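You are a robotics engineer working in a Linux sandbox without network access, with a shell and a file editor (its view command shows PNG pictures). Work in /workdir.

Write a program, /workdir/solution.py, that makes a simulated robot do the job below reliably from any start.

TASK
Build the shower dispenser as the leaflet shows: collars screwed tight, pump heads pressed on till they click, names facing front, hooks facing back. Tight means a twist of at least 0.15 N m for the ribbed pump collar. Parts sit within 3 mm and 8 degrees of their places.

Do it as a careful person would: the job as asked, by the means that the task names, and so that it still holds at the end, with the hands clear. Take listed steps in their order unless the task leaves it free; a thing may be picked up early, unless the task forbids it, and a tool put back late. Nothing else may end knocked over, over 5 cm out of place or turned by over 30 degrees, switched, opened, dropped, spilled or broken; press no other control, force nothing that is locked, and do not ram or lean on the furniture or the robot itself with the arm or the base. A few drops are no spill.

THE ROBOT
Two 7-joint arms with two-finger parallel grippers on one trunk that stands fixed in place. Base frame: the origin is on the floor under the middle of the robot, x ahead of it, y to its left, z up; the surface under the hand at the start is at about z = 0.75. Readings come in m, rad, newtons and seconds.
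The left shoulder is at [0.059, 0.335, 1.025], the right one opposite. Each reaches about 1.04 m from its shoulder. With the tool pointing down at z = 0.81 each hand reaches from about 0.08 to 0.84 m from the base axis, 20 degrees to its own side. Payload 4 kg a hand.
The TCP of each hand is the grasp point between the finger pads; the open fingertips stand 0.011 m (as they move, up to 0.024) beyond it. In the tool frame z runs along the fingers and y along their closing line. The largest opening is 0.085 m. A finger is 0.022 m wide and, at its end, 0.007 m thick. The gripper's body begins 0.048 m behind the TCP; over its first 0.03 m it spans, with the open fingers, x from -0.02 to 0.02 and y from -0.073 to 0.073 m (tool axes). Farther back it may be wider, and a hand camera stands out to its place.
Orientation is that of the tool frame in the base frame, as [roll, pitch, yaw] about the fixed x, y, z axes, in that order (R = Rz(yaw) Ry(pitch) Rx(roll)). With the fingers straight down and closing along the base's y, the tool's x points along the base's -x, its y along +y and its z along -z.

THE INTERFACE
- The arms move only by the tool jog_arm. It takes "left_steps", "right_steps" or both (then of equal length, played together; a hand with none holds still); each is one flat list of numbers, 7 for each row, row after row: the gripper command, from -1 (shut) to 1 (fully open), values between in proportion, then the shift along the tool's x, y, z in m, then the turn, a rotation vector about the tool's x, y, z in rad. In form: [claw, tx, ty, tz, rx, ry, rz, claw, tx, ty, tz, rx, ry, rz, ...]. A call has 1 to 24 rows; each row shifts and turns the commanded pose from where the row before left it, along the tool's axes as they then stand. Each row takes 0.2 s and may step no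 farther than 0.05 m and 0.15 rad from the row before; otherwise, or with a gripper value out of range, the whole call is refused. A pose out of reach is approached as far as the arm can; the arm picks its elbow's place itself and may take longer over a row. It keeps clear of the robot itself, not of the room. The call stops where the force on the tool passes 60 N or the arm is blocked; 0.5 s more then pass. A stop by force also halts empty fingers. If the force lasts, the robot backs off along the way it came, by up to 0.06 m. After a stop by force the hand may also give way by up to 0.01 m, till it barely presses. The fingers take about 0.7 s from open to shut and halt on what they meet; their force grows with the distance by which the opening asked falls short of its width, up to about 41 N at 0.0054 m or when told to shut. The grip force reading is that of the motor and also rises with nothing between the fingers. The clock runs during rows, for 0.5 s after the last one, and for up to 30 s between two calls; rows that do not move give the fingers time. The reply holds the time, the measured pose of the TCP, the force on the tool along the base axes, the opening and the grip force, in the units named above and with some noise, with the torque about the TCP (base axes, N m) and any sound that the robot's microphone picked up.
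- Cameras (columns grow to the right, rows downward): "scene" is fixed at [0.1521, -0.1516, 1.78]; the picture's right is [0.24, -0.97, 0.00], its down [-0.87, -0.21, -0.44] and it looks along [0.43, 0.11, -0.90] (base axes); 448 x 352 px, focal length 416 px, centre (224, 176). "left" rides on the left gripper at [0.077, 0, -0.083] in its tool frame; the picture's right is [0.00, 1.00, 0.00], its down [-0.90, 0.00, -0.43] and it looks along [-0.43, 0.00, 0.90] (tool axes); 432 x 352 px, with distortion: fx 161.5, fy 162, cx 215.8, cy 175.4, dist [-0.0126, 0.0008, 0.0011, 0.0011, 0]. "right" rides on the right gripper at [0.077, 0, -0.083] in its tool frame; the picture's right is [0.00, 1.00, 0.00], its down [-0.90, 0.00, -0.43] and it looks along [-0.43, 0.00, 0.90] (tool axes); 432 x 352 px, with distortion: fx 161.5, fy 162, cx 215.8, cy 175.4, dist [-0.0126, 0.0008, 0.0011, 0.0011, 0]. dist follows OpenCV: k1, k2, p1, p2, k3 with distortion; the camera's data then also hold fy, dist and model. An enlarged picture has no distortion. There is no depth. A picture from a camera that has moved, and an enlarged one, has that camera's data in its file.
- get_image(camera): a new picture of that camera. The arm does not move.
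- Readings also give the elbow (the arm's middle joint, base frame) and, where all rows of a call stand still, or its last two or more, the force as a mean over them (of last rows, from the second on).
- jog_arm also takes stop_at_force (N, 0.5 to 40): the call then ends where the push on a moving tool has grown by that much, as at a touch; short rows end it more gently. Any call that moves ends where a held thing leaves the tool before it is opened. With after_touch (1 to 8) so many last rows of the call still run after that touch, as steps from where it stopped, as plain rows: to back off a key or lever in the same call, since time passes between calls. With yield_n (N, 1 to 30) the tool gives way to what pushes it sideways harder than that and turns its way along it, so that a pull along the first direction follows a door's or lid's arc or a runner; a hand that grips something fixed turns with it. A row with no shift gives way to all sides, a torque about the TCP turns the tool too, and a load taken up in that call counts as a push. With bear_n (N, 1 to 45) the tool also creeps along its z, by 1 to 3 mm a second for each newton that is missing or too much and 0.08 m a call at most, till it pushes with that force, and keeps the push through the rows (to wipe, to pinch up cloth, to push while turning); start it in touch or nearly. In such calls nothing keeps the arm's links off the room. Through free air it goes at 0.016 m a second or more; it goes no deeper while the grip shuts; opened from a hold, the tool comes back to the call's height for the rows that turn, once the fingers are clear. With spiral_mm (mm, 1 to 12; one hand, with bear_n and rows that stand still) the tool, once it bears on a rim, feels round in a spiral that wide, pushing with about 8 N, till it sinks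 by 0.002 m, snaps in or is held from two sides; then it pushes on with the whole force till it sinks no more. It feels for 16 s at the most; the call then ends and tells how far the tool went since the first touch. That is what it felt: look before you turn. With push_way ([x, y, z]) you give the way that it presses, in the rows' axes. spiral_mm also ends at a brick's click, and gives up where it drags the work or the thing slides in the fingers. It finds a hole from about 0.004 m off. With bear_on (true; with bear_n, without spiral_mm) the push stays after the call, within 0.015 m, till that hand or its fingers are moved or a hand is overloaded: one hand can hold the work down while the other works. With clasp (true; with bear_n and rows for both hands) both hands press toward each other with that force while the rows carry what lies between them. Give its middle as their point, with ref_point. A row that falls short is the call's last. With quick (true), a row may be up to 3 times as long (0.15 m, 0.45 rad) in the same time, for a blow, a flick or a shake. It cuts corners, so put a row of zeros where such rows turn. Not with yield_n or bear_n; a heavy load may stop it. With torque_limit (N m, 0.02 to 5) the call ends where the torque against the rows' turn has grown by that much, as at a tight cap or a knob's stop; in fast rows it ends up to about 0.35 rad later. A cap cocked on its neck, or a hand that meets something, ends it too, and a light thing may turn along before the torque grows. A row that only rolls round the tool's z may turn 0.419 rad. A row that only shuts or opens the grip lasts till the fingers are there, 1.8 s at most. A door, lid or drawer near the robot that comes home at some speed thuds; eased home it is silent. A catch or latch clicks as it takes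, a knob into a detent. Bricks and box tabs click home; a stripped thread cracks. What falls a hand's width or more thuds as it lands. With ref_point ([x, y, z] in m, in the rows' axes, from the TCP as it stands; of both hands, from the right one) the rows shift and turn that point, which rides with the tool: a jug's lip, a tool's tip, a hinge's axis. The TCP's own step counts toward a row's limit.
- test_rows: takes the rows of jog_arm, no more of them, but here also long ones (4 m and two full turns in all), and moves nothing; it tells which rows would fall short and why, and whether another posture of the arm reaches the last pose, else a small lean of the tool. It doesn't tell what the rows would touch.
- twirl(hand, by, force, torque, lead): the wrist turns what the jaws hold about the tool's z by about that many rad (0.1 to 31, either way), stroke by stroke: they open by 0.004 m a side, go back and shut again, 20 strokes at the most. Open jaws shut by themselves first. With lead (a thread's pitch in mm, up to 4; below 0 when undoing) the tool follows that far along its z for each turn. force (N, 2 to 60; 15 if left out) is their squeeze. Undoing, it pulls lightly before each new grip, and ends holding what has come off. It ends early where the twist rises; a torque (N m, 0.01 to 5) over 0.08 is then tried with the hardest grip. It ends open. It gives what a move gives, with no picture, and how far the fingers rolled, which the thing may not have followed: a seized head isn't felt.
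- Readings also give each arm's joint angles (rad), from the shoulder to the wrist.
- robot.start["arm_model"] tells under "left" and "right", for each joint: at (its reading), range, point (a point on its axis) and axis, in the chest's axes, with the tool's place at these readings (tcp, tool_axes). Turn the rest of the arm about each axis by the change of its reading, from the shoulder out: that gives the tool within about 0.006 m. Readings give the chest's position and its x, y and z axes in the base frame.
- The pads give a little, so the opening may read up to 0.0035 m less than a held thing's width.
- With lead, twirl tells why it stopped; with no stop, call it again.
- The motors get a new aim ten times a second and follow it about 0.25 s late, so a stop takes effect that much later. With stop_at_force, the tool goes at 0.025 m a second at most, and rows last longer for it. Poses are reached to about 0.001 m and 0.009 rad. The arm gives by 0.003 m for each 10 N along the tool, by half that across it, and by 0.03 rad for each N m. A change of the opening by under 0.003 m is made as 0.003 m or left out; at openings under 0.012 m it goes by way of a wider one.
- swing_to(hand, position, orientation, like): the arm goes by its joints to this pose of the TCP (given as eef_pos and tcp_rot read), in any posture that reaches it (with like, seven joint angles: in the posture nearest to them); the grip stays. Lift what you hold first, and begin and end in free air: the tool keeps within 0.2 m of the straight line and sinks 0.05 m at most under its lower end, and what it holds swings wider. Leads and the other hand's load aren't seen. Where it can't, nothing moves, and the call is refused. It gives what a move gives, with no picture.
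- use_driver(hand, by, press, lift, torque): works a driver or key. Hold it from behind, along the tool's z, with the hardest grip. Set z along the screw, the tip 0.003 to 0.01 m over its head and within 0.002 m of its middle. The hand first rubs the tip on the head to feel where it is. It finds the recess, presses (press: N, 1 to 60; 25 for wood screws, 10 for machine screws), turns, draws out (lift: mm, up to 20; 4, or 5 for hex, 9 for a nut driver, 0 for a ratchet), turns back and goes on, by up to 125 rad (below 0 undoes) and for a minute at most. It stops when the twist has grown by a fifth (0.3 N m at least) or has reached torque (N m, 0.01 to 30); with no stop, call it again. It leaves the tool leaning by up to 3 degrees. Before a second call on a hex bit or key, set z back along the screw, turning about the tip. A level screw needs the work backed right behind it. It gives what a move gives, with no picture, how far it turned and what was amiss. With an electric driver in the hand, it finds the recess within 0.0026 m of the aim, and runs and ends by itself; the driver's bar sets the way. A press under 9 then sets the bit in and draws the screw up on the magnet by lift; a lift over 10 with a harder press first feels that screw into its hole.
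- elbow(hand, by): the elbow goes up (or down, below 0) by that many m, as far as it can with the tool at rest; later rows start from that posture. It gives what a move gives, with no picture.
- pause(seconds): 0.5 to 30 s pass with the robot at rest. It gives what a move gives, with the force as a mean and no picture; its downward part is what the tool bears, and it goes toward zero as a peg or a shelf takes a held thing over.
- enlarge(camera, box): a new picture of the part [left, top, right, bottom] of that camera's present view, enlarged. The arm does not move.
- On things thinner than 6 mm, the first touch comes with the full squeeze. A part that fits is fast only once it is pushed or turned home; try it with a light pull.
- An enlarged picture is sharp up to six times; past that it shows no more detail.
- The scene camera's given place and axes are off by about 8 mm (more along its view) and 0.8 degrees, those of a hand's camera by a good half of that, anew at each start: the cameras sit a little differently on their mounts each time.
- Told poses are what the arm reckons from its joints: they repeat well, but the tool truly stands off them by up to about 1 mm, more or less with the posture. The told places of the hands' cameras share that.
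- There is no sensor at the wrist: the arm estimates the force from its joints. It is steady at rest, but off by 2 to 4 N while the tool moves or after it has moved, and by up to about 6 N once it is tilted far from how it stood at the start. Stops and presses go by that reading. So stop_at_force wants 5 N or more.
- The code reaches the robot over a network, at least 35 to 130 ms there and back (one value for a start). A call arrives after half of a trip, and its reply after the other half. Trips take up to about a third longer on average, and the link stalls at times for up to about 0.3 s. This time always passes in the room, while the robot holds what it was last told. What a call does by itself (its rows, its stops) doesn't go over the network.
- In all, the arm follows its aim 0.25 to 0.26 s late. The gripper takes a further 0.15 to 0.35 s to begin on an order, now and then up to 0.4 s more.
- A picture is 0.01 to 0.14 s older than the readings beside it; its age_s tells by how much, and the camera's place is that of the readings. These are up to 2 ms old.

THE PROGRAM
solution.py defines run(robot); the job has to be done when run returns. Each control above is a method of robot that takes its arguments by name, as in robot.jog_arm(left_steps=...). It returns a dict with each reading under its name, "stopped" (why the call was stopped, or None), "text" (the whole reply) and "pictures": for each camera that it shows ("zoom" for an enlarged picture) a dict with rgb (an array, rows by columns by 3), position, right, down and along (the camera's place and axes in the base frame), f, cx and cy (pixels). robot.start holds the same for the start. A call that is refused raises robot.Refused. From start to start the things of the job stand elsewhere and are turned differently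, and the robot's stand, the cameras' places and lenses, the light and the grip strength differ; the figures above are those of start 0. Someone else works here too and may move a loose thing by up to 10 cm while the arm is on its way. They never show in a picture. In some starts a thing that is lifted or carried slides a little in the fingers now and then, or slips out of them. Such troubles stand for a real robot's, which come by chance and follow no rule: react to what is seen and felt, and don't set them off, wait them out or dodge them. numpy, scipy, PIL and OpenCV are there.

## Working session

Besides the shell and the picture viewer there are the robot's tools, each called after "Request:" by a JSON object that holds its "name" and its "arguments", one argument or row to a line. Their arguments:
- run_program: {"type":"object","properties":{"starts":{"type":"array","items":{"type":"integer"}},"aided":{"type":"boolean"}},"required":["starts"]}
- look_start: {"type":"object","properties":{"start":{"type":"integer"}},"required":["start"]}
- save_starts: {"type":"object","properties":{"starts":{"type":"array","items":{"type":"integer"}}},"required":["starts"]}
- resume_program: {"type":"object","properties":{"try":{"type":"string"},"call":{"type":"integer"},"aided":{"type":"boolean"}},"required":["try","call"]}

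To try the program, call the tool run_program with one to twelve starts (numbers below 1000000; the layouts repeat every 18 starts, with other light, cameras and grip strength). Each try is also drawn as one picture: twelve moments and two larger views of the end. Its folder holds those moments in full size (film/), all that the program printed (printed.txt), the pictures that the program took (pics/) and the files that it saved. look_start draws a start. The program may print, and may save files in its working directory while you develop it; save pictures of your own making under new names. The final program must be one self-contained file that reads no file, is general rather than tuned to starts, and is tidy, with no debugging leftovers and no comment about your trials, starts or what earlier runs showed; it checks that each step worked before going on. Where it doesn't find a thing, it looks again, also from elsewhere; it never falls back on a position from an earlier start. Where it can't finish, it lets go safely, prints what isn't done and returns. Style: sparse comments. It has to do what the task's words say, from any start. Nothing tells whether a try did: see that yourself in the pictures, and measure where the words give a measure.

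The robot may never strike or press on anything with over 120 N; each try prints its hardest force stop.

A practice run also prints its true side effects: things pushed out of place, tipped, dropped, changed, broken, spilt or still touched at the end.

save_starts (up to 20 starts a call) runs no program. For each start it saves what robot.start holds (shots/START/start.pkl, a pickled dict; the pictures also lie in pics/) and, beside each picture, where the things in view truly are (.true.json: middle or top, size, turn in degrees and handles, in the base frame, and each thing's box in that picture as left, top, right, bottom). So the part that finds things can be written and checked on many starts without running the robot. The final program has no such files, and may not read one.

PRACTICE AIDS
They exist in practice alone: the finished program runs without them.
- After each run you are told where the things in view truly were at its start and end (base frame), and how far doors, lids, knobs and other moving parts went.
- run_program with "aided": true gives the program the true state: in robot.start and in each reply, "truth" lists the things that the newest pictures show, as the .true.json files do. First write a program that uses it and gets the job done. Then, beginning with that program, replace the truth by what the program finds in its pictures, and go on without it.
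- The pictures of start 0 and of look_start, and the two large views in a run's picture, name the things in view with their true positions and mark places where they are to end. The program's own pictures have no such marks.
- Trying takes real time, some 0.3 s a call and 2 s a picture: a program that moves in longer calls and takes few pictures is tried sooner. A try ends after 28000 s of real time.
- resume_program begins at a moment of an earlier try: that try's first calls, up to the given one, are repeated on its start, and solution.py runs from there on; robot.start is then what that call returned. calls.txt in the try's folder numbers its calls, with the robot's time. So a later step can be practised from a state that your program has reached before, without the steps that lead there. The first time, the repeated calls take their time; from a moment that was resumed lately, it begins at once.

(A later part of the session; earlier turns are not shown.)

```bash
cd /workdir; cat src/c_vision.py
```

```text
class View:
    """An undistorted picture. mount is the camera's error (shift, turn), shared with its hand."""

    def __init__(self, picture, mount, tool, opening):
        self.rgb = picture["rgb"]
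        self.smooth = cv2.GaussianBlur(self.rgb.astype(np.float32), (0, 0), 0.9)
        self.f, self.centre = picture["f"], np.array([picture["cx"], picture["cy"]]) - 0.5
        u, _, v = np.linalg.svd(np.c_[picture["right"], picture["down"], picture["along"]])
        self.told = frame(picture["position"], u @ v)
        self.mount, self.tool = mount, tool
        self.fingers = Shape(fillers=gripper_boxes(opening))
        gx, gy = (cv2.Sobel(self.smooth, cv2.CV_32F, *d) / 8 for d in ((1, 0), (0, 1)))
        doubled = np.dstack([(gx * gx - gy * gy).mean(2), 2 * (gx * gy).mean(2)])
        power = np.linalg.norm(doubled, axis=2, keepdims=True)
        self.faint = max(1.5, 2.5 * np.sqrt(np.percentile(power, 40)))
        self.directions = doubled / (power + self.faint ** 2)
        self.fields = {}
        self.busy = cv2.blur(np.linalg.norm(self.directions, axis=2), (9, 9))
        greys = self.smooth[np.ptp(self.smooth, axis=2) < 0.25 * self.smooth.max(2)]
        cast = unit(np.median(greys, axis=0) + 1) * 3 ** 0.5 if len(greys) > 2000 else 1
        self.hue, self.saturation, self.value = cv2.split(
            cv2.cvtColor(np.float32(self.smooth / cast / 255), cv2.COLOR_RGB2HSV))
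        self.tinted = {colour: self.tint(colour, COLOURS[colour][2]) for colour in COLOURS}

    def tint(self, colour, saturation):
        low, high, _ = COLOURS[colour]
        return np.float32((self.hue > low) & (self.hue < high) & (self.saturation > saturation) & (self.value > 0.08))

    def filled(self, colour, point):
        """Where the colour shows, with holes up to a bottle neck's width near the point filled in."""
        size = int(0.022 / self.pixel_size(point)) | 1
        return cv2.morphologyEx(self.tinted[colour], cv2.MORPH_CLOSE, np.ones((size, size)))

    def edge_field(self, reach):
        """For eight ways that an edge may run: how clearly one passes within so many pixels."""
        if reach not in self.fields:
            angles = np.arange(8) * np.pi / 4
            field = np.float32([self.directions @ (np.cos(a), np.sin(a)) for a in angles]).clip(0) ** 2
            disc = cv2.getStructuringElement(cv2.MORPH_ELLIPSE, (2 * reach + 1,) * 2)
            field = np.array([cv2.dilate(layer, disc) for layer in field])
            field -= 0.6 * np.array([cv2.blur(layer, (4 * reach + 7,) * 2) for layer in field])
            field[:, [0, -1]] = field[:, :, [0, -1]] = np.nan
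            self.fields[reach] = field
        return self.fields[reach]

    @property
    def camera(self):
        return self.told @ frame(self.mount[:3], turn(self.mount[3:]))

    def project(self, points):
        local = apply(inverse(self.camera), points)
        return local[..., :2] / np.maximum(local[..., 2:], 1e-3) * self.f + self.centre

    def on_level(self, pixels, height):
        camera = self.camera
        rays = np.c_[(np.reshape(pixels, (-1, 2)) - self.centre) / self.f, np.ones(np.size(pixels) // 2)]
        rays = rays @ camera[:3, :3].T
        return camera[:3, 3] + rays * ((height - camera[2, 3]) / np.minimum(rays[:, 2], -1e-3))[:, None]

    def shows(self, points, margin=0.3 * MM):
        pixels = self.project(points)
        inside = ((pixels > 2) & (pixels < np.array(self.rgb.shape[1::-1]) - 3)).all(-1)
        to_tool = inverse(self.tool)
        return inside & ~self.fingers.hides(apply(to_tool, points), apply(to_tool, self.camera[:3, 3]), margin)

    def pixel_size(self, point):
        return max(apply(inverse(self.camera), point)[2], 0.02) / self.f

    def read(self, image, points):
        return sample(image, self.project(points)[None])[0]

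    def edges_of(self, shape, pose, floor=-np.inf, others=(), anywhere=False):
        """The shape's edge points in sight (in its own frame) and the picture's normals there."""
        eye = self.camera[:3, 3]
        edges = shape.seen_from(apply(inverse(pose), eye))
        points = apply(pose, edges[:, :3])
        keep = points[:, 2] > floor
        if not anywhere:
            keep &= self.shows(points)
        for other, at in others:
            keep &= ~other.hides(apply(inverse(at), points), apply(inverse(at), eye), -0.5 * MM)
        tangents = self.project(points + MM * edges[:, 3:] @ pose[:3, :3].T) - self.project(points)
        keep &= np.linalg.norm(tangents, axis=1) > 0.15 * MM / self.pixel_size(pose[:3, 3])
        return edges[keep, :3], unit(tangents[keep, ::-1] * [1, -1])

    def nearest_edges(self, pixels, normals, reach):
        """How far along each normal the likeliest edge lies, and how clear it is (0 to 1)."""
        steps = np.arange(-np.ceil(reach) - 1, np.ceil(reach) + 1.1, 0.5)
        line = pixels[:, None] + steps[:, None] * normals[:, None]
        aside = 1.5 * (normals[:, ::-1] * [1, -1])[:, None]
        left, middle, right = (sample(self.smooth, line + k * aside) for k in (-1, 0, 1))
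        mean = (left + middle + right) / 3
        across = np.sqrt(((mean[:, 2:] - mean[:, :-2]) ** 2).mean(2))
        lengthwise = np.sqrt(((right - left)[:, 1:-1] ** 2).mean(2)) / 3
        a, b, c = across[:, :-2], across[:, 1:-1], across[:, 2:]
        clear = b ** 2 / (b ** 2 + self.faint ** 2 + (2.5 * lengthwise[:, 1:-1]) ** 2) * ((b >= a) & (b > c))
        steps = steps[2:-2]
        best = np.argmax(clear * b ** 0.3 * np.exp(-(steps / reach) ** 2), axis=1)
        a, b, c, clear = (v[np.arange(len(best)), best] for v in (a, b, c, clear))
        return steps[best] + 0.25 * np.clip((a - c) / np.minimum(a - 2 * b + c, -1e-6), -2, 2), clear


def sample(image, pixels):
    pixels = np.clip(pixels, -10, 2000).astype(np.float32)
    return cv2.remap(image, pixels[..., 0], pixels[..., 1], cv2.INTER_LINEAR, borderMode=cv2.BORDER_REPLICATE)


def both_ways(normals):
    """Weights for the edges that run mainly one way and for those across them: one long line is no match."""
    return (normals @ np.linalg.eigh(normals.T @ normals)[1]) ** 2


def balanced(total, count):
    count = count + 1e-9
    return np.prod((total.clip(0) / count) ** (0.2 + 0.6 * count / count.sum(-1, keepdims=True)), axis=-1)


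def support(shape, pose, views, floor=-np.inf, others=()):
    """The share of the shape's edges that the pictures bear out; less if little of it is in sight."""
    total, count, possible = np.zeros(2), np.zeros(2), 0
    for view in views:
        points, normals = view.edges_of(shape, pose, floor, others)
        possible = max(possible, len(view.edges_of(shape, pose, floor, anywhere=True)[0]))
        if len(points):
            slack = max(0.9, 0.4 * MM / view.pixel_size(pose[:3, 3]))
            offsets, clear = view.nearest_edges(view.project(apply(pose, points)), normals, 1.5 * slack)
            weights = both_ways(normals)
            total += (clear * np.exp(-0.5 * (offsets / slack) ** 2)) @ weights
            count += weights.sum(0)
    return float(balanced(total, count) * min(1, count.sum() / (0.45 * possible + 1)))


def fit(shape, pose, views, spread, axes=np.eye(3), reach=2.5 * MM, floor=-np.inf, others=(), mount_spread=None,
        pivot=None):
    """Moves the pose onto the pictures' edges. spread: how far it may be off along and about the given axes.

    With mount_spread the camera's mount is corrected as well.
    """
    pivot = apply(pose, shape.middle) if pivot is None else pivot
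    spread = np.r_[spread, [] if mount_spread is None else mount_spread] + 1e-7
    start, state, first_mount = pose, np.zeros(len(spread)), views[0].mount.copy()
    for window in np.r_[np.geomspace(reach, 0.6 * MM, 7), 0.5 * MM, 0.5 * MM]:
        rows, errors = [np.diag(1 / spread)], [-state / spread]
        for view in views:
            points, normals = view.edges_of(shape, pose, floor, others)
            if len(points) < 5:
                continue
            points, camera, size = apply(pose, points), view.camera, view.pixel_size(pivot)
            span = max(1.5, window / size)
            offsets, clear = view.nearest_edges(view.project(points), normals, span)
            local = apply(inverse(camera), points)
            slope = np.c_[normals, -(normals * local[:, :2]).sum(1) / local[:, 2]] * view.f / local[:, 2:]
            world = slope @ camera[:3, :3].T
            columns = [world @ axes, np.cross(points - pivot - axes @ state[:3], world) @ axes]
            if mount_spread is not None:
                columns += [-slope, -np.cross(local, slope)]
            weight = np.sqrt(clear / (1 + (2.5 * offsets / span) ** 2)) / max(0.7, 0.6 * span)
            rows.append(np.hstack(columns) * weight[:, None])
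            errors.append(offsets * weight)
        state += np.linalg.lstsq(np.vstack(rows) * spread, np.concatenate(errors), rcond=None)[0] * spread
        pose = frame(pivot + axes @ state[:3], turn(axes @ state[3:6])) @ shifted(start, -pivot)
        if mount_spread is not None:
            views[0].mount[:] = first_mount + state[6:]
    return pose


def match(shape, poses, shifts, views, slack, floor=-np.inf, others=(), points_used=70):
    """Rough scores for every pose moved by every shift, from how the pictures' edges run."""
    total, count = np.zeros((2, len(poses), len(shifts), 2))
    for view in views:
        centre = apply(poses[0], shape.middle)
        if not view.shows(centre + shifts, -3 * MM).any():
            continue
        field = view.edge_field(int(np.clip(round(slack / view.pixel_size(centre) - 0.3), 0, 6)))
        to_camera = inverse(view.camera)
        moves = (shifts @ to_camera[:3, :3].T).astype(np.float32)
        for i, pose in enumerate(poses):
            points, normals = view.edges_of(shape, pose, floor, others, anywhere=True)
            if len(points) < 5:
                continue
            chosen = np.linspace(0, len(points) - 1, min(points_used, len(points))).astype(int)
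            ways = np.round(np.arctan2(normals[chosen, 1], normals[chosen, 0]) * 8 / np.pi).astype(int) % 8
            local = apply(to_camera @ pose, points[chosen]).astype(np.float32) + moves[:, None]
            columns, rows = (np.clip(local[..., k] / local[..., 2] * view.f + (view.centre[k] + 0.5), 0,
                                     field.shape[2 - k] - 1).astype(np.int32) for k in (0, 1))
            seen, weights = field[ways, rows, columns], both_ways(normals[chosen]) / len(chosen)
            total[i] += np.nan_to_num(seen) @ weights
            count[i] += np.isfinite(seen) @ weights
    return balanced(total, count) * (1 - 0.6 * np.exp(-count.sum(2)))


def colour_share(shape, pose, colour, views, floor=-np.inf, others=()):
    """The share of the shape that shows the colour, where no other bottle is in line with it."""
    points = apply(pose, shape.middle + 0.7 * (shape.cloud - shape.middle))
    points, seen = points[points[:, 2] > floor + 2 * MM], []
    for view in views:
        eye, keep = view.camera[:3, 3], view.shows(points)
        for other, at in others:
            if other is BOTTLE:
                keep &= ~other.hides(apply(inverse(at), 2 * points - eye), apply(inverse(at), eye), 2 * MM)
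        seen += list(view.read(view.tinted[colour], points)[keep])
    return np.mean(seen) if len(seen) > 0.2 * len(points) else 0.0


def candidates(shape, rest, level, views, low, high, colour=None, grid=2.5 * MM, yaws=None, tile=0.09):
    """(score, pose) of the best match in each patch where the shape's middle may lie between low and high."""
    if yaws is None:
        spread = np.linalg.norm(((shape.cloud - shape.middle) @ rest.axes.T)[:, :2], axis=1).max()
        yaws = np.linspace(0, rest.period, max(1, round(rest.period * spread / (1.7 * grid))), endpoint=False)
    in_sight = shape.cloud[(shape.cloud @ rest.axes.T)[:, 2] + rest.height > rest.hidden]
    middle = (in_sight.min(0) + in_sight.max(0)) / 2
    height = level + rest.height + (rest.axes @ middle)[2]
    steps = np.arange(-tile / 2, tile / 2, grid)
    all_shifts = np.array([(a, b, 0) for a in steps for b in steps])
    found = []
    for x, y in itertools.product(*(np.arange(a, b, tile) + tile / 2 for a, b in zip(low, high))):
        places = all_shifts + (x, y, height)
        likely, sighted = np.zeros(len(places)), np.zeros(len(places))
        for view in views:
            size = max(3, int(2 * shape.radius / view.pixel_size(places[0])))
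            hint = view.filled(colour, places[0]) if colour else cv2.dilate(view.busy, np.ones((size // 2 + 1,) * 2))
            sighted += view.shows(places)
            likely += view.shows(places) * view.read(hint, places)
        shifts = all_shifts[(likely > (0.6 if colour else 0.3) * sighted) & (places[:, :2] <= high).all(1)]
        if not len(shifts):
            continue
        turns = [turn(Z * yaw) @ rest.axes for yaw in yaws]
        poses = [frame((x, y, height) - axes @ middle, axes) for axes in turns]
        scores = match(shape, poses, shifts, views, grid / 2, level + rest.hidden)
        for _ in range(3):
            i, k = np.unravel_index(scores.argmax(), scores.shape)
            if scores[i, k] > 0.08:
                found.append((scores[i, k], shifted(poses[i], shifts[k])))
            scores[:, np.linalg.norm(shifts - shifts[k], axis=1) < 4 * grid] = 0
    return sorted(found, key=lambda c: -c[0])


def refined(kind, rest, level, pose, views, colour=None, reach=3 * MM, others=()):
    """The part fitted near the pose, as it rests."""
    floor = level + rest.hidden
    spread = [4 * MM, 4 * MM, 0.3 * MM + 0.03 * rest.play, rest.play, rest.play, 0.15 if rest.period else 0]
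    others = [(shape, at) for shape, at in others if shape.gap(apply(inverse(at), pose[None, :3, 3])) < 0.15]
    pose = fit(kind.shape, pose, views, spread, reach=reach, floor=floor, others=others)
    quality = support(kind.shape, pose, views, floor, others)
    cloud = apply(pose, kind.shape.cloud)
    cloud = cloud[cloud[:, 2] > floor + 3 * MM]
    if any((shape.gap(apply(inverse(at), cloud)) < MM).mean() > 0.1 for shape, at in others):
        quality = 0
    if colour:
        quality *= min(1, colour_share(kind.shape, pose, colour, views, floor, others) / 0.7)
    return Part(kind, pose, rest, quality, colour)


def coloured_bodies(colour, level, views, low, high, step=6 * MM):
    """The middles of bottle-sized spaces that show the colour from every side."""
    spans = [np.arange(a, b, step) for a, b in zip((*low, level - 0.01), (*high, level + 0.13))]
    grid = np.stack(np.meshgrid(*spans, indexing="ij"), -1)
    points, (hits, seen) = grid.reshape(-1, 3), np.zeros((2, grid[..., 0].size))
    for view in views:
        shown = view.shows(points)
        mask = view.filled(colour, view.on_level(view.centre, level + 0.06)[0])
        seen += shown
        hits += shown * sample(mask, view.project(grid).reshape(len(grid), -1, 2)).ravel()
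    full = uniform_filter(np.float32((hits > 0.7 * seen) & (seen > 1)).reshape(grid.shape[:3]), 9, mode="constant")
    middles, full = [], full.ravel()
    while full.max() > 0.4 and len(middles) < 2:
        near = np.linalg.norm(points - points[full.argmax()], axis=1) < 0.07
        middles.append(points[near & (full > 0.85 * full.max())].mean(0))
        full[near] = 0
    return middles


def askew_bottles(colour, level, views, low, high, others):
    """Bottles in any attitude and at any height."""
    attitudes = [turn(Z * bearing) @ turn(Y * tilt) @ turn(Z * (roll - bearing))
                 for tilt in np.arange(0, 106, 15) * DEG for roll in np.arange(0, 90, 18) * DEG
                 for bearing in np.linspace(0, WHOLE, max(1, round(22 * np.sin(tilt))), endpoint=False)]
    across, upward = np.arange(-10, 11, 4) * MM, np.arange(-21, 15, 7) * MM
    shifts, parts = np.array(list(itertools.product(across, across, upward))), []
    for middle in coloured_bodies(colour, level, views, low, high):
        near = sorted(views, key=lambda v: -v.shows(middle + 2 * shifts).mean() / v.pixel_size(middle))[:4]
        poses = [frame(middle - axes @ BOTTLE.middle, axes) for axes in attitudes]
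        scores = match(BOTTLE, poses, shifts, near, 2.5 * MM)
        for i in np.argsort(-scores.max(1))[:16]:
            pose = fit(BOTTLE, shifted(poses[i], shifts[scores[i].argmax()]), near, [6 * MM] * 3 + [0.15] * 3,
                       reach=6 * MM)
            rest = Rest((pose[2, 3] - level) / MM, pose[:3, :3], play=3)
            parts.append(refined(BOTTLES, rest, level, pose, views, colour, 3 * MM, others))
            parts[-1].quality -= 0.03
    return parts


def spot(kind, level, views, low, high, colour=None, others=(), anyhow=False, tries=20):
    """Possible parts of a kind in the pictures, the best first and no two in one place."""
    grid, parts = 3.5 * MM if kind is BOTTLES else 2.5 * MM, []
    rests = kind.rests(anyhow or kind is BOTTLES)
    for rest in rests:
        guesses = candidates(kind.shape, rest, level, views, low, high, colour, grid)[:tries // min(3, len(rests))]
        parts += [refined(kind, rest, level, pose, views, colour, 1.3 * grid, others) for _, pose in guesses]
    if kind is BOTTLES and not any(part.quality > 0.57 for part in parts):
        parts += askew_bottles(colour, level, views, low, high, others)
    distinct = []
    for part in sorted(parts, key=lambda p: -p.quality):
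        if all(np.linalg.norm(part.middle - other.middle) > kind.shape.radius for other in distinct):
            distinct.append(part)
    return distinct


def held_pose(kind, hold, view):
    """The held part's pose in the tool frame, and its quality. It may have slid or swung between the pads."""
    shape, axes = kind.shape, view.tool[:3, :3]
    pivot = apply(view.tool, 16 * MM * Z)

    def guesses(axis, angles, shifts, count=3):
        poses = [frame(pivot, turn(axis * a * DEG)) @ shifted(start, -pivot) for a in angles]
        scores = match(shape, poses, shifts, [view], 0.4 * MM, points_used=150)
        best = np.unravel_index(np.argsort(-scores, None)[:count], scores.shape)
        return [shifted(poses[i], shifts[k]) for i, k in zip(*best)]

    def best_of(poses, aside=0.3 * MM, along=MM, swinging=0.002):
        spread = [aside, MM, along, 0.1 * shape.radius, swinging, 0.004]
        poses = [fit(shape, pose, [view], spread, axes, 1.2 * MM, pivot=pivot) for pose in poses]
        return max(((support(shape, pose, [view]), pose) for pose in poses), key=lambda entry: entry[0])

    start, steps = view.tool @ hold, np.arange(-2, 2.1, 0.5)
    rolls = steps if kind in (PUMPS, HOOKS) else [0]
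    quality, pose = best_of([start] + guesses(axes[:, 0], rolls, np.outer(steps, MM * axes[:, 1])), along=0.3 * MM)
    down = np.outer(np.arange(-3, 14), -MM * Z)
    for other, margin in ((best_of(guesses(Z, [0], down)), 0.08),
                          (best_of(guesses(axes[:, 1], range(-16, 17), down), swinging=0.02), 0.15)):
        if other[0] > quality + margin:
            quality, pose = other
    if quality < 0.5:
        anywhere = np.vstack([down + axes[:, 0] * x * MM for x in range(-7, 8)])
        other = best_of(guesses(axes[:, 1], range(-24, 25), anywhere, 12), MM, MM, 0.02)
        if other[0] > quality + 0.08:
            quality, pose = other
    return inverse(view.tool) @ pose, quality


def lettering(pose, view):
    """The face of a name plate that is in view (-1 or 1 along its x), and the height of the white letters on it."""
    side = np.sign(apply(inverse(pose), view.camera[:3, 3])[0])
    spots = np.array(list(itertools.product([2 * side], np.arange(-14, 14, 0.4), np.arange(4, 32, 0.4)))) * MM
    saturation, white = (view.read(image, apply(pose, spots)) for image in (view.saturation, view.smooth.min(2)))
    letters = (saturation < 0.55 * np.median(saturation)) | (white > 1.4 * np.median(white) + 10)
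    return side, np.median(spots[letters, 2]) if letters.mean() > 0.04 else None
```

```bash
cd /workdir; cat src/d_hand.py
```

```text
class Link:
    """The robot and its newest readings."""

    def __init__(self, robot):
        self.robot, self.readings, self.heard = robot, robot.start, ""

    def do(self, control, **arguments):
        self.readings = getattr(self.robot, control)(**arguments)
        self.heard += str(self.readings.get("heard", ""))
        return self.readings


class Hand:
    CAMERA = frame([0.077, 0, -0.083], np.array([[0, -0.903, -0.430], [1, 0, 0], [0, -0.430, 0.903]]))
    WRIST, REACH = 0.3095, 0.734  # from the tool back to the wrist, and from the shoulder to the wrist

    def __init__(self, link, name):
        self.link, self.name, self.side = link, name, 1 if name == "left" else -1
        self.shoulder, self.mount = np.array([0.06, 0.33 * self.side, 1.025]), np.zeros(6)
        self.aim, self.claw = self.pose, 1.0
        self.base = None  # the base's pose as this hand's camera and arm have it
        self.part = self.hold = None  # what it holds, and that part's pose in the tool frame
        self.width = 0.0

    def reading(self, key):
        return self.link.readings[f"{self.name}_{key}"]

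    @property
    def pose(self):
        axes = Rotation.from_euler("xyz", self.reading("tcp_rot")).as_matrix()
        return frame(self.reading("eef_pos"), axes)

    @property
    def opening(self):
        return self.reading("opening")

    @property
    def load(self):
        return self.pose @ self.hold

    def attitude(self, pose):
        """The tool's lean from straight down, and its yaw counted within the wrist's range."""
        lean = swing(-Z, pose[:3, 2])
        return turn_vector(lean), self.side * 2.35 + wrap(heading(lean.T @ pose[:3, :3] @ DOWN) - self.side * 2.35)

    def least_yaw(self, place):
        """How far the hand must be turned outward at a place for its last joint to stay in range."""
        x, y, _ = place - self.shoulder
        return np.arctan2(self.side * y, x) - 0.24

    def within_reach(self, pose, spare=0.0):
        """The pose, drawn toward the shoulder on its level if the arm is too short for it."""
        arm = pose[:3, 3] - self.WRIST * pose[:3, 2] - self.shoulder
        share = np.sqrt(max(0, (self.REACH - spare) ** 2 - arm[2] ** 2)) / np.hypot(*arm[:2])
        return shifted(pose, arm * [1, 1, 0] * min(0, share - 1))

    def suits(self, pose):
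        """Whether the arm and the wrist can take up the pose."""
        lean, yaw = self.attitude(pose)
        least, spare = self.least_yaw(pose[:3, 3]), 0.6 * max(0, np.linalg.norm(lean) - 0.2)
        outward, above = unit((pose[:3, 3] - self.shoulder) * [1, 1, 0]), shifted(pose, 0.06 * Z)
        return (least + spare < self.side * yaw < min(least, 0) + 5.3 - spare and np.linalg.norm(lean) < 58 * DEG
                and pose[:3, 2] @ outward > -0.45 and np.array_equal(self.within_reach(above, 0.01), above))

    def easy(self, place):
        return downward(place, self.side * max(0, self.least_yaw(place) + 0.3))

    def send(self, poses, **options):
        """Plays the poses as rows. True if the arm was stopped on the way."""
        for first in range(0, len(poses), 24):
            batch, rows, start = poses[first:first + 24], [], self.aim
            for pose in batch:
                step = inverse(self.aim) @ pose
                rows += [self.claw, *step[:3, 3], *turn_vector(step[:3, :3])]
                self.aim = pose
            stopped = self.link.do("jog_arm", **{f"{self.name}_steps": [float(v) for v in rows]}, **options)["stopped"]
            if stopped and self.part and "left the tool" in stopped:
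                self.aim = self.pose
                self.lose()
            if stopped:
                way = unit(self.aim[:3, 3] - start[:3, 3])
                on_line = shifted(start, way * (way @ (self.pose[:3, 3] - start[:3, 3])))
                self.aim = on_line if self.near(on_line) else self.pose
                return True
        return False

    def near(self, pose, slack=1.0):
        off = inverse(self.pose) @ pose
        return (np.linalg.norm(off[:3, 3]) < 1.8 * MM * slack
                and np.linalg.norm(turn_vector(off[:3, :3])) < 0.016 * slack)

    def path(self, targets, step):
        poses, start = [], self.aim
        lean, yaw = self.attitude(start)
        wrist = self.side * (2.5 - self.reading("joint angles")[6])
        yaw = wrist + wrap(yaw - wrist)
        for target in targets:
            new_lean, new_yaw = self.attitude(target)
            way = target[:3, 3] - start[:3, 3]
            angle = np.linalg.norm(new_lean - lean) + abs(new_yaw - yaw)
            n = int(max(1, np.ceil(np.linalg.norm(way) / step), np.ceil(angle / 0.135)))
            for t in np.arange(1, n + 1) / n:
                axes = turn(lean + t * (new_lean - lean)) @ turn(Z * (yaw + t * (new_yaw - yaw))) @ DOWN
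                poses.append(frame(start[:3, 3] + t * way, axes))
            start, lean, yaw = target, new_lean, new_yaw
        return poses

    def go(self, *targets, step=0.04):
        """Moves through free air to the last target and comes to rest there."""
        targets = [self.within_reach(target) for target in targets]
        for _ in range(4):
            if self.send(self.path(targets, step) + [targets[-1]] * 2):
                raise Lost(f"the {self.name} arm met something")
            if not self.near(self.aim):
                self.send([self.aim] * 4)
            if self.near(self.aim):
                return
            self.aim, targets = self.pose, targets[-1:]
        if not self.near(targets[-1], 3):
            raise Lost(f"the {self.name} arm can't reach its place")

    def trim(self, point, place, ways=(1, 1, 0)):
        """Brings a point fixed to the tool to a place. The arm ignores steps much under a millimetre."""
        for tolerance in (0.5 * MM, 1.1 * MM):
            error = (place - apply(self.pose, point)) * ways
            if np.linalg.norm(error) > tolerance:
                self.send([shifted(self.aim, error)] * 2)

    def feel(self, by, force=6, step=2 * MM):
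        """Moves till a touch. True if there was one."""
        return self.send(self.path([shifted(self.aim, by)], step), stop_at_force=force)

    def push(self, way, force):
        """Presses straight down. A load bends the arm outward, so past the way to go the aim leans back."""
        there = shifted(self.aim, -way * Z)
        outward = unit((there[:3, 3] - self.shoulder) * [1, 1, 0])
        poses = self.path([there, shifted(there, -0.032 * (Z + 0.15 * outward))], 3 * MM)
        self.send(poses, **({"stop_at_force": force} if force <= 40 else {}))

    def grip(self, opening):
        self.claw = float(np.clip(opening / 0.0425 - 1, -1, 1))
        self.send([self.aim])

    def lose(self):
        part, self.part = self.part, None
        raise Slipped(f"the {part} has slipped out")

    def check_grip(self):
        if self.opening < max(self.width - 3.5 * MM, self.part.kind.squeeze + 1.5 * MM):
            self.lose()

    def let_go(self):
        self.part = None
        self.grip(self.width + 9 * MM)

    def sight_pads(self):
        """Corrects the camera's mount sideways by where the shut pads appear."""
        view = self.look(apply(self.pose, PADS.cloud))
        view.fingers = Shape()
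        pose = fit(PADS, view.tool, [view], [0.5 * MM, 2 * MM, 0.5 * MM, 0, 0, 0], view.tool[:3, :3], 2 * MM)
        if support(PADS, pose, [view]) > 0.4:
            self.mount[0] -= (inverse(view.tool) @ pose)[1, 3]

    def look(self, points, border=8 * MM):
        """An enlarged picture that takes in the points."""
        points = np.reshape(points, (-1, 3))
        camera = self.pose @ self.CAMERA @ frame(self.mount[:3], turn(self.mount[3:]))
        local = apply(inverse(camera), points)
        depth = np.maximum(local[:, 2:], 0.02)
        size, f = np.array([432, 352]), 161.5
        low = np.clip(((local[:, :2] - border) / depth).min(0) * f + size / 2, 0, size)
        high = np.clip(((local[:, :2] + border) / depth).max(0) * f + size / 2, 0, size)
        half = size * np.clip(((high - low) / size).max(), 1 / 6, 0.9) / 2
        middle = np.clip((low + high) / 2, half, size - half)
        box = [int(round(v)) for v in (*(middle - half), *(middle + half))]
        picture = self.link.robot.enlarge(camera=self.name, box=box)["pictures"]["zoom"]
        return View(picture, self.mount, self.pose, self.opening)
```

```bash
cd /workdir; cat src/e_job.py
```

```text
def corners(centre, half):
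    return np.asarray(centre) + np.array(list(itertools.product((-1, 1), repeat=3))) * half


def gripper_points(opening):
    boxes = np.array(gripper_boxes(opening) + [(40, 100, -45, 45, -125, -68)]) * MM
    return np.vstack([list(itertools.product(*(np.linspace(a, b, 5) for a, b in box.reshape(3, 2)))) for box in boxes])


class Job:
    def __init__(self, robot):
        self.link = Link(robot)
        self.left, self.right = Hand(self.link, "left"), Hand(self.link, "right")
        self.parts, self.holders, self.site = [], [], None

    # Getting about

    def level(self, hand):
        return hand.base[2, 3] - BASE_HEIGHT

    def obstacles(self, hand, but=None):
        things = [(p.kind.shape, p.pose) for p in self.parts if p is not but and p.pose is not None]
        return things + self.holders + [(BASE, hand.base), (SHEET, self.site @ SHEET_IN_BASE)]

    def clearance(self, hand, points, but=None):
        return min(shape.gap(apply(inverse(at), points)).min() for shape, at in self.obstacles(hand, but))

    def travel(self, hand, target, load=()):
        """Up, across and down, over whatever stands near the way. load: the held part's points in the tool frame."""
        start, end = hand.aim[:3, 3], target[:3, 3]
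        way = (end - start)[:2]
        points = np.vstack([np.reshape(load, (-1, 3)), gripper_points(hand.opening)])
        hang = max(-(points @ pose[2, :3]).min() for pose in hand.path([target], 1) + [hand.aim])
        top = hand.base[2, 3] + (0.1 if not len(load) else 0.06)
        for part in self.parts:
            if part.pose is not None:
                offset = part.middle[:2] - start[:2]
                t = np.clip(offset @ way / max(way @ way, 1e-9), 0, 1)
                if np.linalg.norm(offset - t * way) < 0.13:
                    top = max(top, part.cloud[:, 2].max())
        height = max(top + 0.018 + hang, min(start[2], end[2]))
        up = shifted(hand.aim, Z * max(0, height - start[2]))
        over = shifted(target, Z * max(0, height - end[2]))
        stops = [up, over, target]
        if np.linalg.norm(turn_vector(up[:3, :3].T @ over[:3, :3])) > 0.6:
            stops[1:1] = [shifted(pose, X * min(0, hand.base[0, 3] + 0.14 - pose[0, 3])) for pose in (up, over)]
        hand.go(*(hand.within_reach(stop, 8 * MM) for stop in stops), step=0.025 if len(load) else 0.04)

    def park(self, hand):
        self.travel(hand, hand.easy(self.site[:3, 3] + [-0.06, hand.side * 0.33, 0.22]))

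    # Finding the base, the order and the parts

    def find_base(self):
        hands = (self.left, self.right)
        level = 0.76
        for attempt in range(3):
            views = [hand.look(corners([0.56, hand.pose[1, 3] - hand.side * 0.18, level], [0.15, 0.3, 0]))
                     for hand in hands]
            guesses = candidates(BASE, Rest(34), level, views, (0.36, -0.4), (0.76, 0.4), grid=5 * MM,
                                 yaws=np.arange(-30, 31, 3) * DEG, tile=0.2)
            for _, pose in guesses[:6]:
                poses = [fit(BASE, pose, [view], [0.01, 0.01, 0.01, 0.02, 0.02, 0.05], reach=8 * MM) for view in views]
                if max(support(BASE, pose, [view]) for pose, view in zip(poses, views)) > 0.5:
                    self.left.base, self.right.base = (frame(p[:3, 3], turn(Z * heading(p))) for p in poses)
                    self.site = self.left.base
                    return
            for hand in hands:
                hand.go(downward([0.52 + 0.06 * attempt, hand.side * 0.2, 1.05]))
        raise Trouble("the base isn't found")

    def calibrate(self, hand):
        """Finds the base and the camera's mount together, from round the base and a touch on its top."""
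        views, seen = [], []
        yaw = heading(hand.base)
        for place, twist in (((0.02, 0, 0.11), HALF), ((0.02, 0, 0.11), QUARTER), ((0.02, 0, 0.11), 0),
                             ((0.07, -0.06, 0.06), 0), ((0.07, 0.06, 0.06), 0)):
            target = downward(apply(hand.base, place), yaw + hand.side * twist)
            hand.go(hand.within_reach(target, 0.015)) if twist < HALF else self.travel(hand, target)
            view = hand.look(apply(hand.base, BASE.cloud))
            steps = np.arange(-16, 17, 2) * MM
            shifts = np.array(list(itertools.product(steps, steps, (-8 * MM, -4 * MM, 0, 4 * MM, 8 * MM))))
            scores = match(BASE, [hand.base], shifts, [view], 1.5 * MM, points_used=300)
            pose = fit(BASE, shifted(hand.base, shifts[scores.argmax()]), [view], [5 * MM] * 3 + [0.02] * 3,
                       reach=4 * MM)
            if support(BASE, pose, [view]) > 0.45:
                views.append(view)
                seen.append(apply(inverse(view.camera) @ pose, BASE.cloud[::10]))
        if len(views) < 3:
            raise Trouble("the base isn't seen well enough")

        def misfit(x):
            wanted = apply(frame(x[6:9], turn(Z * x[9])), BASE.cloud[::10])
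            gaps = [apply(v.told @ frame(x[:3], turn(x[3:6])), p) - wanted for v, p in zip(views, seen)]
            return np.r_[np.ravel(gaps) / MM, x[:3] / (4 * MM), x[3:6] / 0.01]

        x = least_squares(misfit, np.r_[hand.mount, hand.base[:3, 3], yaw], x_scale=MM).x
        hand.mount[:], hand.base = x[:6], frame(x[6:9], turn(Z * x[9]))
        hand.grip(0)
        hand.go(*(downward(apply(hand.base, [-0.012, 0.11 * hand.side, z]), yaw) for z in (0.065, 0.045)))
        if not hand.feel(-0.045 * Z, 5):
            raise Trouble("the base isn't felt")
        rise = hand.pose[2, 3] - finger_reach(0) + 0.2 * MM - hand.base[2, 3]
        hand.go(shifted(hand.aim, 0.06 * Z))
        hand.mount[:3] += rise * views[0].told[2, :3]
        hand.base = fit(BASE, shifted(hand.base, rise * Z), views, [2 * MM, 2 * MM, 0, 0, 0, 0.01], reach=2 * MM,
                        mount_spread=[2 * MM] * 3 + [0.01] * 3)
        if support(BASE, hand.base, views) < 0.45:
            raise Trouble("the camera can't be calibrated")
        hand.sight_pads()
        self.site = hand.base

    def check_base(self, hand, load=()):
        """The base stands loose on the mat, so it is looked at afresh before each part goes on."""
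        view = hand.look(apply(hand.base, BASE.cloud), 15 * MM)
        others = [*load, *((p.kind.shape, p.pose) for p in self.parts if p.seated)]
        spread = [2 * MM, 2 * MM, 0, 0, 0, 0.02]
        pose = fit(BASE, hand.base, [view], spread, others=others)
        quality = support(BASE, pose, [view], others=others)
        if quality < 0.5:
            steps = np.arange(-30, 31, 2) * MM
            shifts = np.array(list(itertools.product(steps, steps, [0])))
            poses = [hand.base @ frame(axes=turn(Z * a)) for a in np.arange(-15, 16) * DEG]
            scores = match(BASE, poses, shifts, [view], 1.5 * MM, others=others, points_used=150)
            i, k = np.unravel_index(scores.argmax(), scores.shape)
            moved = fit(BASE, shifted(poses[i], shifts[k]), [view], spread, others=others)
            if support(BASE, moved, [view], others=others) > quality + 0.05:
                pose, quality = moved, support(BASE, moved, [view], others=others)
        if quality > 0.3:
            hand.base = pose
        for part in self.parts:
            if part.seated:
                part.pose = hand.base @ part.in_base
        return quality

    def read_leaflet(self, hand):
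        """The colours from left to right, by the largest drawing that shows the three side by side."""
        for aside, height in ((-0.06, 0.15), (0.04, 0.18), (-0.14, 0.2)):
            lean = turn(Z * heading(hand.base)) @ turn(-0.5 * Y) @ DOWN
            self.travel(hand, frame(apply(hand.base, [0.06, aside, height]), lean))
            view = hand.look(apply(hand.base, corners([0.21, 0, 0], [0.03, 0.22, 0.04])))
            blobs = []
            for colour in COLOURS:
                mask = np.uint8(view.tint(colour, 0.65 * COLOURS[colour][2]))
                _, _, stats, centres = cv2.connectedComponentsWithStats(mask)
                blobs.append([(colour, c, max(s[2:4])) for s, c in zip(stats[1:], centres[1:]) if s[4] > 30])
            rows = []
            for three in itertools.product(*blobs):
                names, centres, sizes = zip(*sorted(three, key=lambda blob: -blob[1][0]))
                size, (first, second) = np.mean(sizes), np.diff(centres, axis=0)
                if (np.ptp(sizes) < 0.3 * size and np.linalg.norm(first - second) < 0.3 * size
                        and size < -first[0] < 2 * size and abs(first[1]) < 0.5 * size):
                    rows.append((size, names))
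            if rows:
                return max(rows)[1]
        raise Trouble("the leaflet can't be read")

    def overview(self, hand, low, high, height):
        """Pictures from above that show each place in a stretch of the table from several sides."""
        views, level = [], self.level(hand)
        low, high = np.asarray(low), np.asarray(high)
        count = np.maximum(2, np.round((high - low) / 0.15)).astype(int)
        hand.grip(0.085)
        for i, k in itertools.product(*map(range, count)):
            x, y = low + (high - low) * (np.array([i, count[1] - 1 - k if i % 2 else k]) + 0.5) / count
            self.travel(hand, hand.easy(np.array([min(x + 0.03, self.site[0, 3] + 0.16), y, level + height])))
            views.append(hand.look(corners([x, y, level], [0.13, 0.16, 0]), 0))
        return views

    def survey(self, hand, height=0.2, inner=0.11):
        """Finds afresh the loose parts on the hand's side of the base."""
        x, y = self.site[:2, 3]
        ends = sorted((y + hand.side * inner, y + hand.side * 0.57))
        low, high = (x - 0.19, ends[0]), (x + 0.27, ends[1])
        views = self.overview(hand, low, high, height)
        level, wanted = self.level(hand), self.wanted[hand]
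        self.parts = [p for p in self.parts if p.seated or p.kind not in [kind for kind, _, _ in wanted]]
        for kind, colour, count in wanted:
            count -= sum(p.kind is kind and p.colour == colour for p in self.parts)
            if count:
                others = [thing for thing in self.obstacles(hand) if not any(thing is h for h in self.holders)]
                found = spot(kind, level, views, low, high, colour, others)
                self.parts += [part for part in found[:count] if part.quality > 0.35]

    # Picking up and setting down

    def grasp_for(self, hand, part, pose, slant):
        """The room round the best grasp of that slant on the part in that pose, and the tool's pose for it."""
        kind, options = part.kind, []
        points = gripper_points(kind.width + 12 * MM)
        points = np.vstack([points, points - 0.02 * Z])
        wish = QUARTER if kind is BOTTLES else max(0, hand.least_yaw(pose[:3, 3]) + 0.2)
        floor = apply(pose, kind.shape.cloud)[:, 2].min()
        for grasp in kind.grasps.get(slant, ()):
            tool = pose @ grasp
            if hand.suits(tool) and apply(tool, points)[:, 2].min() > floor + MM:
                room = self.clearance(hand, apply(tool, points), part)
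                awkward = abs(hand.side * hand.attitude(tool)[1] - wish) - 3 * tool[2, 0]
                options.append((min(room, 6 * MM) - awkward * MM, room, tool))
        return max(options, key=lambda option: option[0])[1:] if options else (-1, None)

    def look_closely(self, hand, part):
        level = self.level(hand)
        view = hand.look(part.cloud[part.cloud[:, 2] > level + part.rest.hidden], 12 * MM)
        tries = [refined(part.kind, part.rest, level, shifted(part.pose, shift * 3 * MM), [view], part.colour)
                 for shift in (0 * X, X, -X, Y, -Y)]
        best = max(tries, key=lambda again: again.quality)
        if best.quality < 0.42:
            raise Lost(f"the {part} isn't where it was")
        part.pose, part.quality = best.pose, best.quality

    def pick(self, hand, part, slant=0):
        """Takes the part and returns its pose in the tool frame."""
        kind = part.kind
        _, grasp = self.grasp_for(hand, part, part.pose, slant)
        in_part = inverse(part.pose) @ grasp
        back = (grasp[2, 3] - part.cloud[:, 2].max() - 0.04) / grasp[2, 2] * -grasp[:3, 2]
        hand.grip(kind.width + 12 * MM)
        self.travel(hand, shifted(grasp, back))
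        self.look_closely(hand, part)
        grasp = part.pose @ in_part
        hand.go(shifted(grasp, back - 8 * MM * unit(back)))
        try:
            if hand.feel(grasp[:3, 3] - hand.aim[:3, 3], step=5 * MM):
                raise Lost(f"something is in the way to the {part}")
            hand.trim(np.zeros(3), grasp[:3, 3], (1, 1, 0.6))
            hand.grip(0)
            if abs(hand.opening - kind.width) > 3.5 * MM:
                raise Lost(f"the {part} isn't gripped")
        except Lost:
            hand.grip(kind.width + 12 * MM)
            hand.go(shifted(hand.aim, back))
            raise
        hold = inverse(hand.pose) @ part.pose
        hold[1, 3] -= apply(hold, in_part[:3, 3])[1]
        way = Z
        if part.rest.holder:
            way = part.pose[:3, 2]
            self.holders.append((part.rest.holder, frame([*part.pose[:2, 3], self.level(hand)],
                                                         turn(Z * heading(part.pose)))))
        part.pose = None
        hand.go(shifted(hand.aim, max(0.012, part.rest.hidden + 0.008) * way), step=8 * MM)
        hold, view = self.look_in_hand(hand, part, hold)
        if kind is PLATES and name_side(view.tool @ hold, view) > 0:
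            hold = hold @ frame(axes=turn(Z * HALF))
        return hold

    def check_grip(self, hand, part):
        if hand.opening < part.kind.width - 3.5 * MM:
            raise Lost(f"the {part} has slipped out")

    def look_in_hand(self, hand, part, hold, also=()):
        """The held part's pose in the tool frame now, and the picture."""
        self.check_grip(hand, part)
        cloud = apply(hand.pose @ hold, part.kind.shape.cloud)
        view = hand.look(np.vstack([cloud, cloud - 6 * MM * Z, np.reshape(also, (-1, 3))]))
        hold, part.quality = held_pose(part.kind, hold, view)
        return hold, view

    def free_place(self, hand, part, hold, rest, then):
        """Where to set the held part down so that it can be taken again with the slant `then`."""
        kind, level, options = part.kind, self.level(hand), []
        points = gripper_points(kind.width + 12 * MM)
        turns = [frame(axes=turn(Z * a)) for a in np.arange(0, WHOLE, kind.period or QUARTER / 3)]
        for x, y in itertools.product(np.arange(-0.08, 0.13, 0.04), np.arange(0.2, 0.37, 0.04)):
            place = self.site[:3, 3] * [1, 1, 0] + [x, hand.side * y, level + rest.height]
            if self.clearance(hand, (place + 5 * MM * Z)[None], part) < 0.025:
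                continue
            for yaw, twist in itertools.product(np.arange(0, WHOLE, 30 * DEG), turns if then else turns[:1]):
                axes = turn(Z * yaw) @ rest.axes
                pose = frame(place - axes @ kind.shape.middle * [1, 1, 0], axes) @ twist
                tool = pose @ inverse(hold)
                if hand.suits(tool) and apply(tool, points)[:, 2].min() > level + MM:
                    room = min(self.clearance(hand, apply(tool, points), part),
                               self.clearance(hand, apply(pose, kind.shape.cloud), part) - 5 * MM)
                    options.append((min(room, 0.03) + 0.02 * tool[0, 2], room, pose))
        for _, room, pose in sorted(options, key=lambda option: -option[0]):
            if room > 4 * MM and self.grasp_for(hand, part, pose, then)[0] > 4 * MM:
                return pose
        raise Trouble(f"there is no room to set the {part} down")

    def set_down(self, hand, part, hold, rest, then=0):
        pose, cloud = self.free_place(hand, part, hold, rest, then), part.kind.shape.cloud
        self.travel(hand, shifted(pose @ inverse(hold), 0.022 * Z), apply(hold, cloud))
        hold, _ = self.look_in_hand(hand, part, hold)
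        hand.go(shifted(pose @ inverse(hold), 6 * MM * Z))
        hand.feel(-0.02 * Z, 5, 1.5 * MM)
        hand.grip(part.kind.width + 12 * MM)
        part.pose, part.rest = shifted(pose, ((hand.pose @ hold)[:3, 3] - pose[:3, 3]) * [1, 1, 0]), rest
        hand.go(hand.aim @ frame(-0.07 * Z), step=0.015)

    def make_ready(self, hand, part):
        """Stands the part up, or moves a bottle out of the way, till it can be taken from its top."""
        kind = part.kind
        for _ in range(4):
            room, grasp = self.grasp_for(hand, part, part.pose, 0)
            if room > 2 * MM:
                return
            bottles = [p for p in self.parts if p.kind is BOTTLES and p is not part and not p.seated
                       and np.linalg.norm(p.middle - part.middle) < 0.13]
            if self.grasp_for(hand, part, part.pose, 40)[0] > 2 * MM:
                self.set_down(hand, part, self.pick(hand, part, 40), kind.rests[0])
            elif grasp is None and self.grasp_for(hand, part, part.pose, 90)[0] > 2 * MM:
                self.set_down(hand, part, self.pick(hand, part, 90), kind.rests[2], 40)
            elif bottles:
                other = min(bottles, key=lambda p: np.linalg.norm(p.middle - part.middle))
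                if self.grasp_for(hand, other, other.pose, 0)[0] < 0:
                    break
                self.set_down(hand, other, self.pick(hand, other), BOTTLES.rests[0])
        if self.grasp_for(hand, part, part.pose, 0)[0] < -2 * MM:
            raise Trouble(f"the {part} can't be got at")

    # Fitting

    def below(self, kind, column):
        """The part that this one goes on."""
        if kind in STACK[1:]:
            under = STACK[STACK.index(kind) - 1]
            return next((p for p in self.parts if p.seated and p.kind is under and p.column == column), None)

    def seat_for(self, hand, kind, column):
        seat = hand.base @ frame(kind.seat + Y * column * (113 if kind is HOOKS else PITCH) * MM)
        below = self.below(kind, column)
        if below:
            seat[:2, 3] = apply(below.pose, Z * below.kind.shape.cloud[:, 2].max())[:2]
        return seat

    def tool_for(self, hand, kind, hold, seat):
        """The tool's pose that brings the held part to its seat, turned as suits the wrist."""
        wish = hand.side * QUARTER if kind is BOTTLES else 0
        poses = [seat @ frame(axes=turn(Z * twist)) @ inverse(hold)
                 for twist in np.arange(0, WHOLE, kind.period or DEG)]
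        return min(poses, key=lambda pose: abs(hand.attitude(pose)[1] - wish))

    def aim_at(self, hand, part, hold, column):
        """Looks at the held part and at what it goes on in one picture. Returns the hold and the seat."""
        load = [(part.kind.shape, hand.pose @ hold)]
        self.check_base(hand, load)
        below = self.below(part.kind, column)
        if below is None:
            return self.look_in_hand(hand, part, hold)[0], self.seat_for(hand, part.kind, column)
        floor = below.pose[2, 3] + (72 * MM if below.kind is BOTTLES else below.kind.hidden)
        hold, view = self.look_in_hand(hand, part, hold, below.cloud[below.cloud[:, 2] > floor])
        pose = fit(below.kind.shape, below.pose, [view], [MM, MM, 0, 0, 0, 0], reach=2 * MM, floor=floor, others=load)
        if support(below.kind.shape, pose, [view], floor, load) > 0.35:
            below.pose, below.in_base = pose, inverse(hand.base) @ pose
        return hold, self.seat_for(hand, part.kind, column)

    def height_over(self, hand, hold, seat):
        return (hand.pose @ hold)[2, 3] - seat[2, 3]

    def lower_in(self, hand, part, hold, seat):
        """Lowers the held part to its seat, trying round about where it meets a rim."""
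        rings = [(0, 1), (0.8, 6), (1.6, 8), (2.4, 10)]
        offsets = [r * MM * turn(Z * WHOLE * (k + i / 2) / n)[:, 0] for i, (r, n) in enumerate(rings) for k in range(n)]
        for count, offset in enumerate(offsets):
            hand.trim(hold[:3, 3], seat[:3, 3] + offset)
            hand.feel(-Z * (self.height_over(hand, hold, seat) + 4 * MM))
            if self.height_over(hand, hold, seat) > part.kind.inside and count % 6 == 0:
                hold, _ = self.look_in_hand(hand, part, hold)
            self.check_grip(hand, part)
            if self.height_over(hand, hold, seat) < part.kind.inside and self.push_home(hand, part, hold, seat):
                return
            hand.send([shifted(hand.aim, Z * max(2.5 * MM, part.kind.entry - self.height_over(hand, hold, seat)))] * 3)
        raise Trouble(f"the {part} doesn't go in")

    def push_home(self, hand, part, hold, seat):
        """Pushes the held part the rest of the way. True if it gets there."""
        forces = {PUMPS: (30, 40), HEADS: (30, 40), SEALS: (), COLLARS: ()}.get(part.kind, (15,))
        for force in forces:
            if part.kind is not PUMPS and self.height_over(hand, hold, seat) < 2 * MM:
                return True
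            hand.feel(-Z * (self.height_over(hand, hold, seat) + 0.03), force, 3 * MM)
            if self.height_over(hand, hold, seat) < 2 * MM:
                return True
        return not forces

    def twist(self, hand, step, rows, torque):
        """Turns the held collar, bearing on it so that the base stays put. True if the torque stopped it."""
        hand.aim = hand.pose
        stopped = hand.send([hand.aim @ frame(axes=turn(Z * step * k)) for k in range(rows)],
                            bear_n=12, torque_limit=torque)
        hand.aim = hand.pose
        return stopped

    def tighten(self, hand):
        """Turns on in small steps while the twist grows. The reading holds about 0.15 N m of the wrist's friction."""
        for count in range(9):
            self.twist(hand, 0.025, 4, 0.7)
            torque = hand.reading("ft_torque")[2]
            if torque > 0.46 or count >= 3 and torque < 0.24:
                break
        return torque > 0.36

    def screw(self, hand, part, hold, seat):
        for _ in range(30):
            room = hand.reading("joint angles")[6] + 2.1
            if room < 0.5:
                hand.grip(COLLARS.width + 10 * MM)
                hand.go(downward(hand.pose[:3, 3]))
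                hand.grip(0)
                self.check_grip(hand, part)
            elif self.twist(hand, 0.18, min(24, int(room / 0.18) + 1), 0.26) and self.tighten(hand):
                return
        raise Trouble("the collar doesn't get tight")

    def press(self, hand, part, seat, force):
        """Presses on the part with the shut fingertips. Returns how far it then stands proud."""
        top = apply(seat, Z * part.kind.shape.cloud[:, 2].max()) + finger_reach(0) * Z
        hand.grip(0)
        hand.go(frame(top + 0.012 * Z, turn(Z * hand.attitude(hand.aim)[1]) @ DOWN))
        hand.feel(-0.035 * Z, force)
        proud = hand.pose[2, 3] - top[2]
        hand.go(shifted(hand.aim, 0.025 * Z))
        return proud

    def inspect(self, hand, part, seat):
        """Whether the part is seen in its seat."""
        kind = part.kind
        floor = seat[2, 3] + kind.hidden
        cloud = apply(seat, kind.shape.cloud)
        view = hand.look(cloud[cloud[:, 2] > floor])
        spread = [MM, MM, 0.2 * MM, 0.005, 0.02 if kind is HOOKS else 0.002, 0.03 if kind.period else 0]
        leans = [seat @ frame(axes=turn(Y * a * DEG)) for a in ((0, 1.5, 3) if kind is HOOKS else (0,))]
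        poses = [fit(kind.shape, pose, [view], spread, floor=floor, pivot=seat[:3, 3]) for pose in leans]
        part.quality, pose = max(((support(kind.shape, p, [view], floor), p) for p in poses), key=lambda e: e[0])
        if part.quality < 0.4 or np.linalg.norm(pose[:3, 3] - seat[:3, 3]) > 2.5 * MM:
            return False
        part.pose, part.in_base = pose, inverse(hand.base) @ pose
        return True

    def put(self, hand, part, hold, column):
        kind = part.kind
        tool = self.tool_for(hand, kind, hold, self.seat_for(hand, kind, column))
        self.travel(hand, shifted(tool, (kind.entry + 0.028) * Z), apply(hold, kind.shape.cloud))
        hold, seat = self.aim_at(hand, part, hold, column)
        hand.go(shifted(self.tool_for(hand, kind, hold, seat), (kind.entry + 6 * MM) * Z), step=0.012)
        self.link.heard = ""
        self.lower_in(hand, part, hold, seat)
        if kind is COLLARS:
            self.screw(hand, part, hold, seat)
        hand.grip(kind.width + 8 * MM)
        part.pose, part.column, part.in_base = seat, column, inverse(hand.base) @ seat
        hand.go(shifted(hand.aim, Z * (part.cloud[:, 2].max() + 0.045 - hand.aim[2, 3])), step=0.015)
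        seen = self.inspect(hand, part, seat)
        if kind is COLLARS or seen and kind is not SEALS and (kind is not HEADS or "snap" in self.link.heard):
            return
        proud = self.press(hand, part, seat, 40 if kind in (PUMPS, HEADS) else 20)
        if proud < -2 * MM:
            part.pose = part.column = part.in_base = None
            raise Lost(f"the {part} isn't in its seat")
        if proud > 2 * MM:
            raise Trouble(f"the {part} stands proud of its seat")

    def mount_part(self, hand, kind, column, colour=None):
        for attempt in range(5):
            loose = [p for p in self.parts if p.kind is kind and p.colour == colour and not p.seated]
            try:
                if not loose:
                    raise Lost(f"no {kind.name} is found")
                part = max(loose, key=lambda p: p.middle[1] * -hand.side)
                self.make_ready(hand, part)
                self.put(hand, part, self.pick(hand, part), column)
                return
            except Lost as lost:
                if attempt == 4:
                    raise
                print(f"Looking again, as {lost}.")
                self.parts = [p for p in self.parts if p.pose is not None]
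                self.survey(hand, 0.2 + 0.015 * (attempt + 1))

    def build(self):
        left, right = self.left, self.right
        self.find_base()
        self.park(left)
        self.calibrate(right)
        order = self.read_leaflet(right)
        self.wanted = {
            right: [(PUMPS, None, 3), (HOOKS, None, 2), (COLLARS, None, 3), (HEADS, None, 3)],
            left: [(kind, colour, 1) for kind in (BOTTLES, PLATES) for colour in order] + [(SEALS, None, 3)]}
        self.survey(right)
        self.park(right)
        self.calibrate(left)
        self.survey(left)
        for kind in (PLATES, BOTTLES):
            for column in (-1, 0, 1):
                self.mount_part(left, kind, column, order[1 - column])
        for column in (-1, 0, 1):
            self.mount_part(left, SEALS, column)
        self.park(left)
        for kind in (PUMPS, COLLARS, HEADS):
            for column in (1, 0, -1):
                self.mount_part(right, kind, column)
        for column in (1, -1):
            self.mount_part(right, HOOKS, column)
        self.park(right)


def run(robot):
    try:
        Job(robot).build()
    except Trouble as trouble:
        print("Not done:", trouble)
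```

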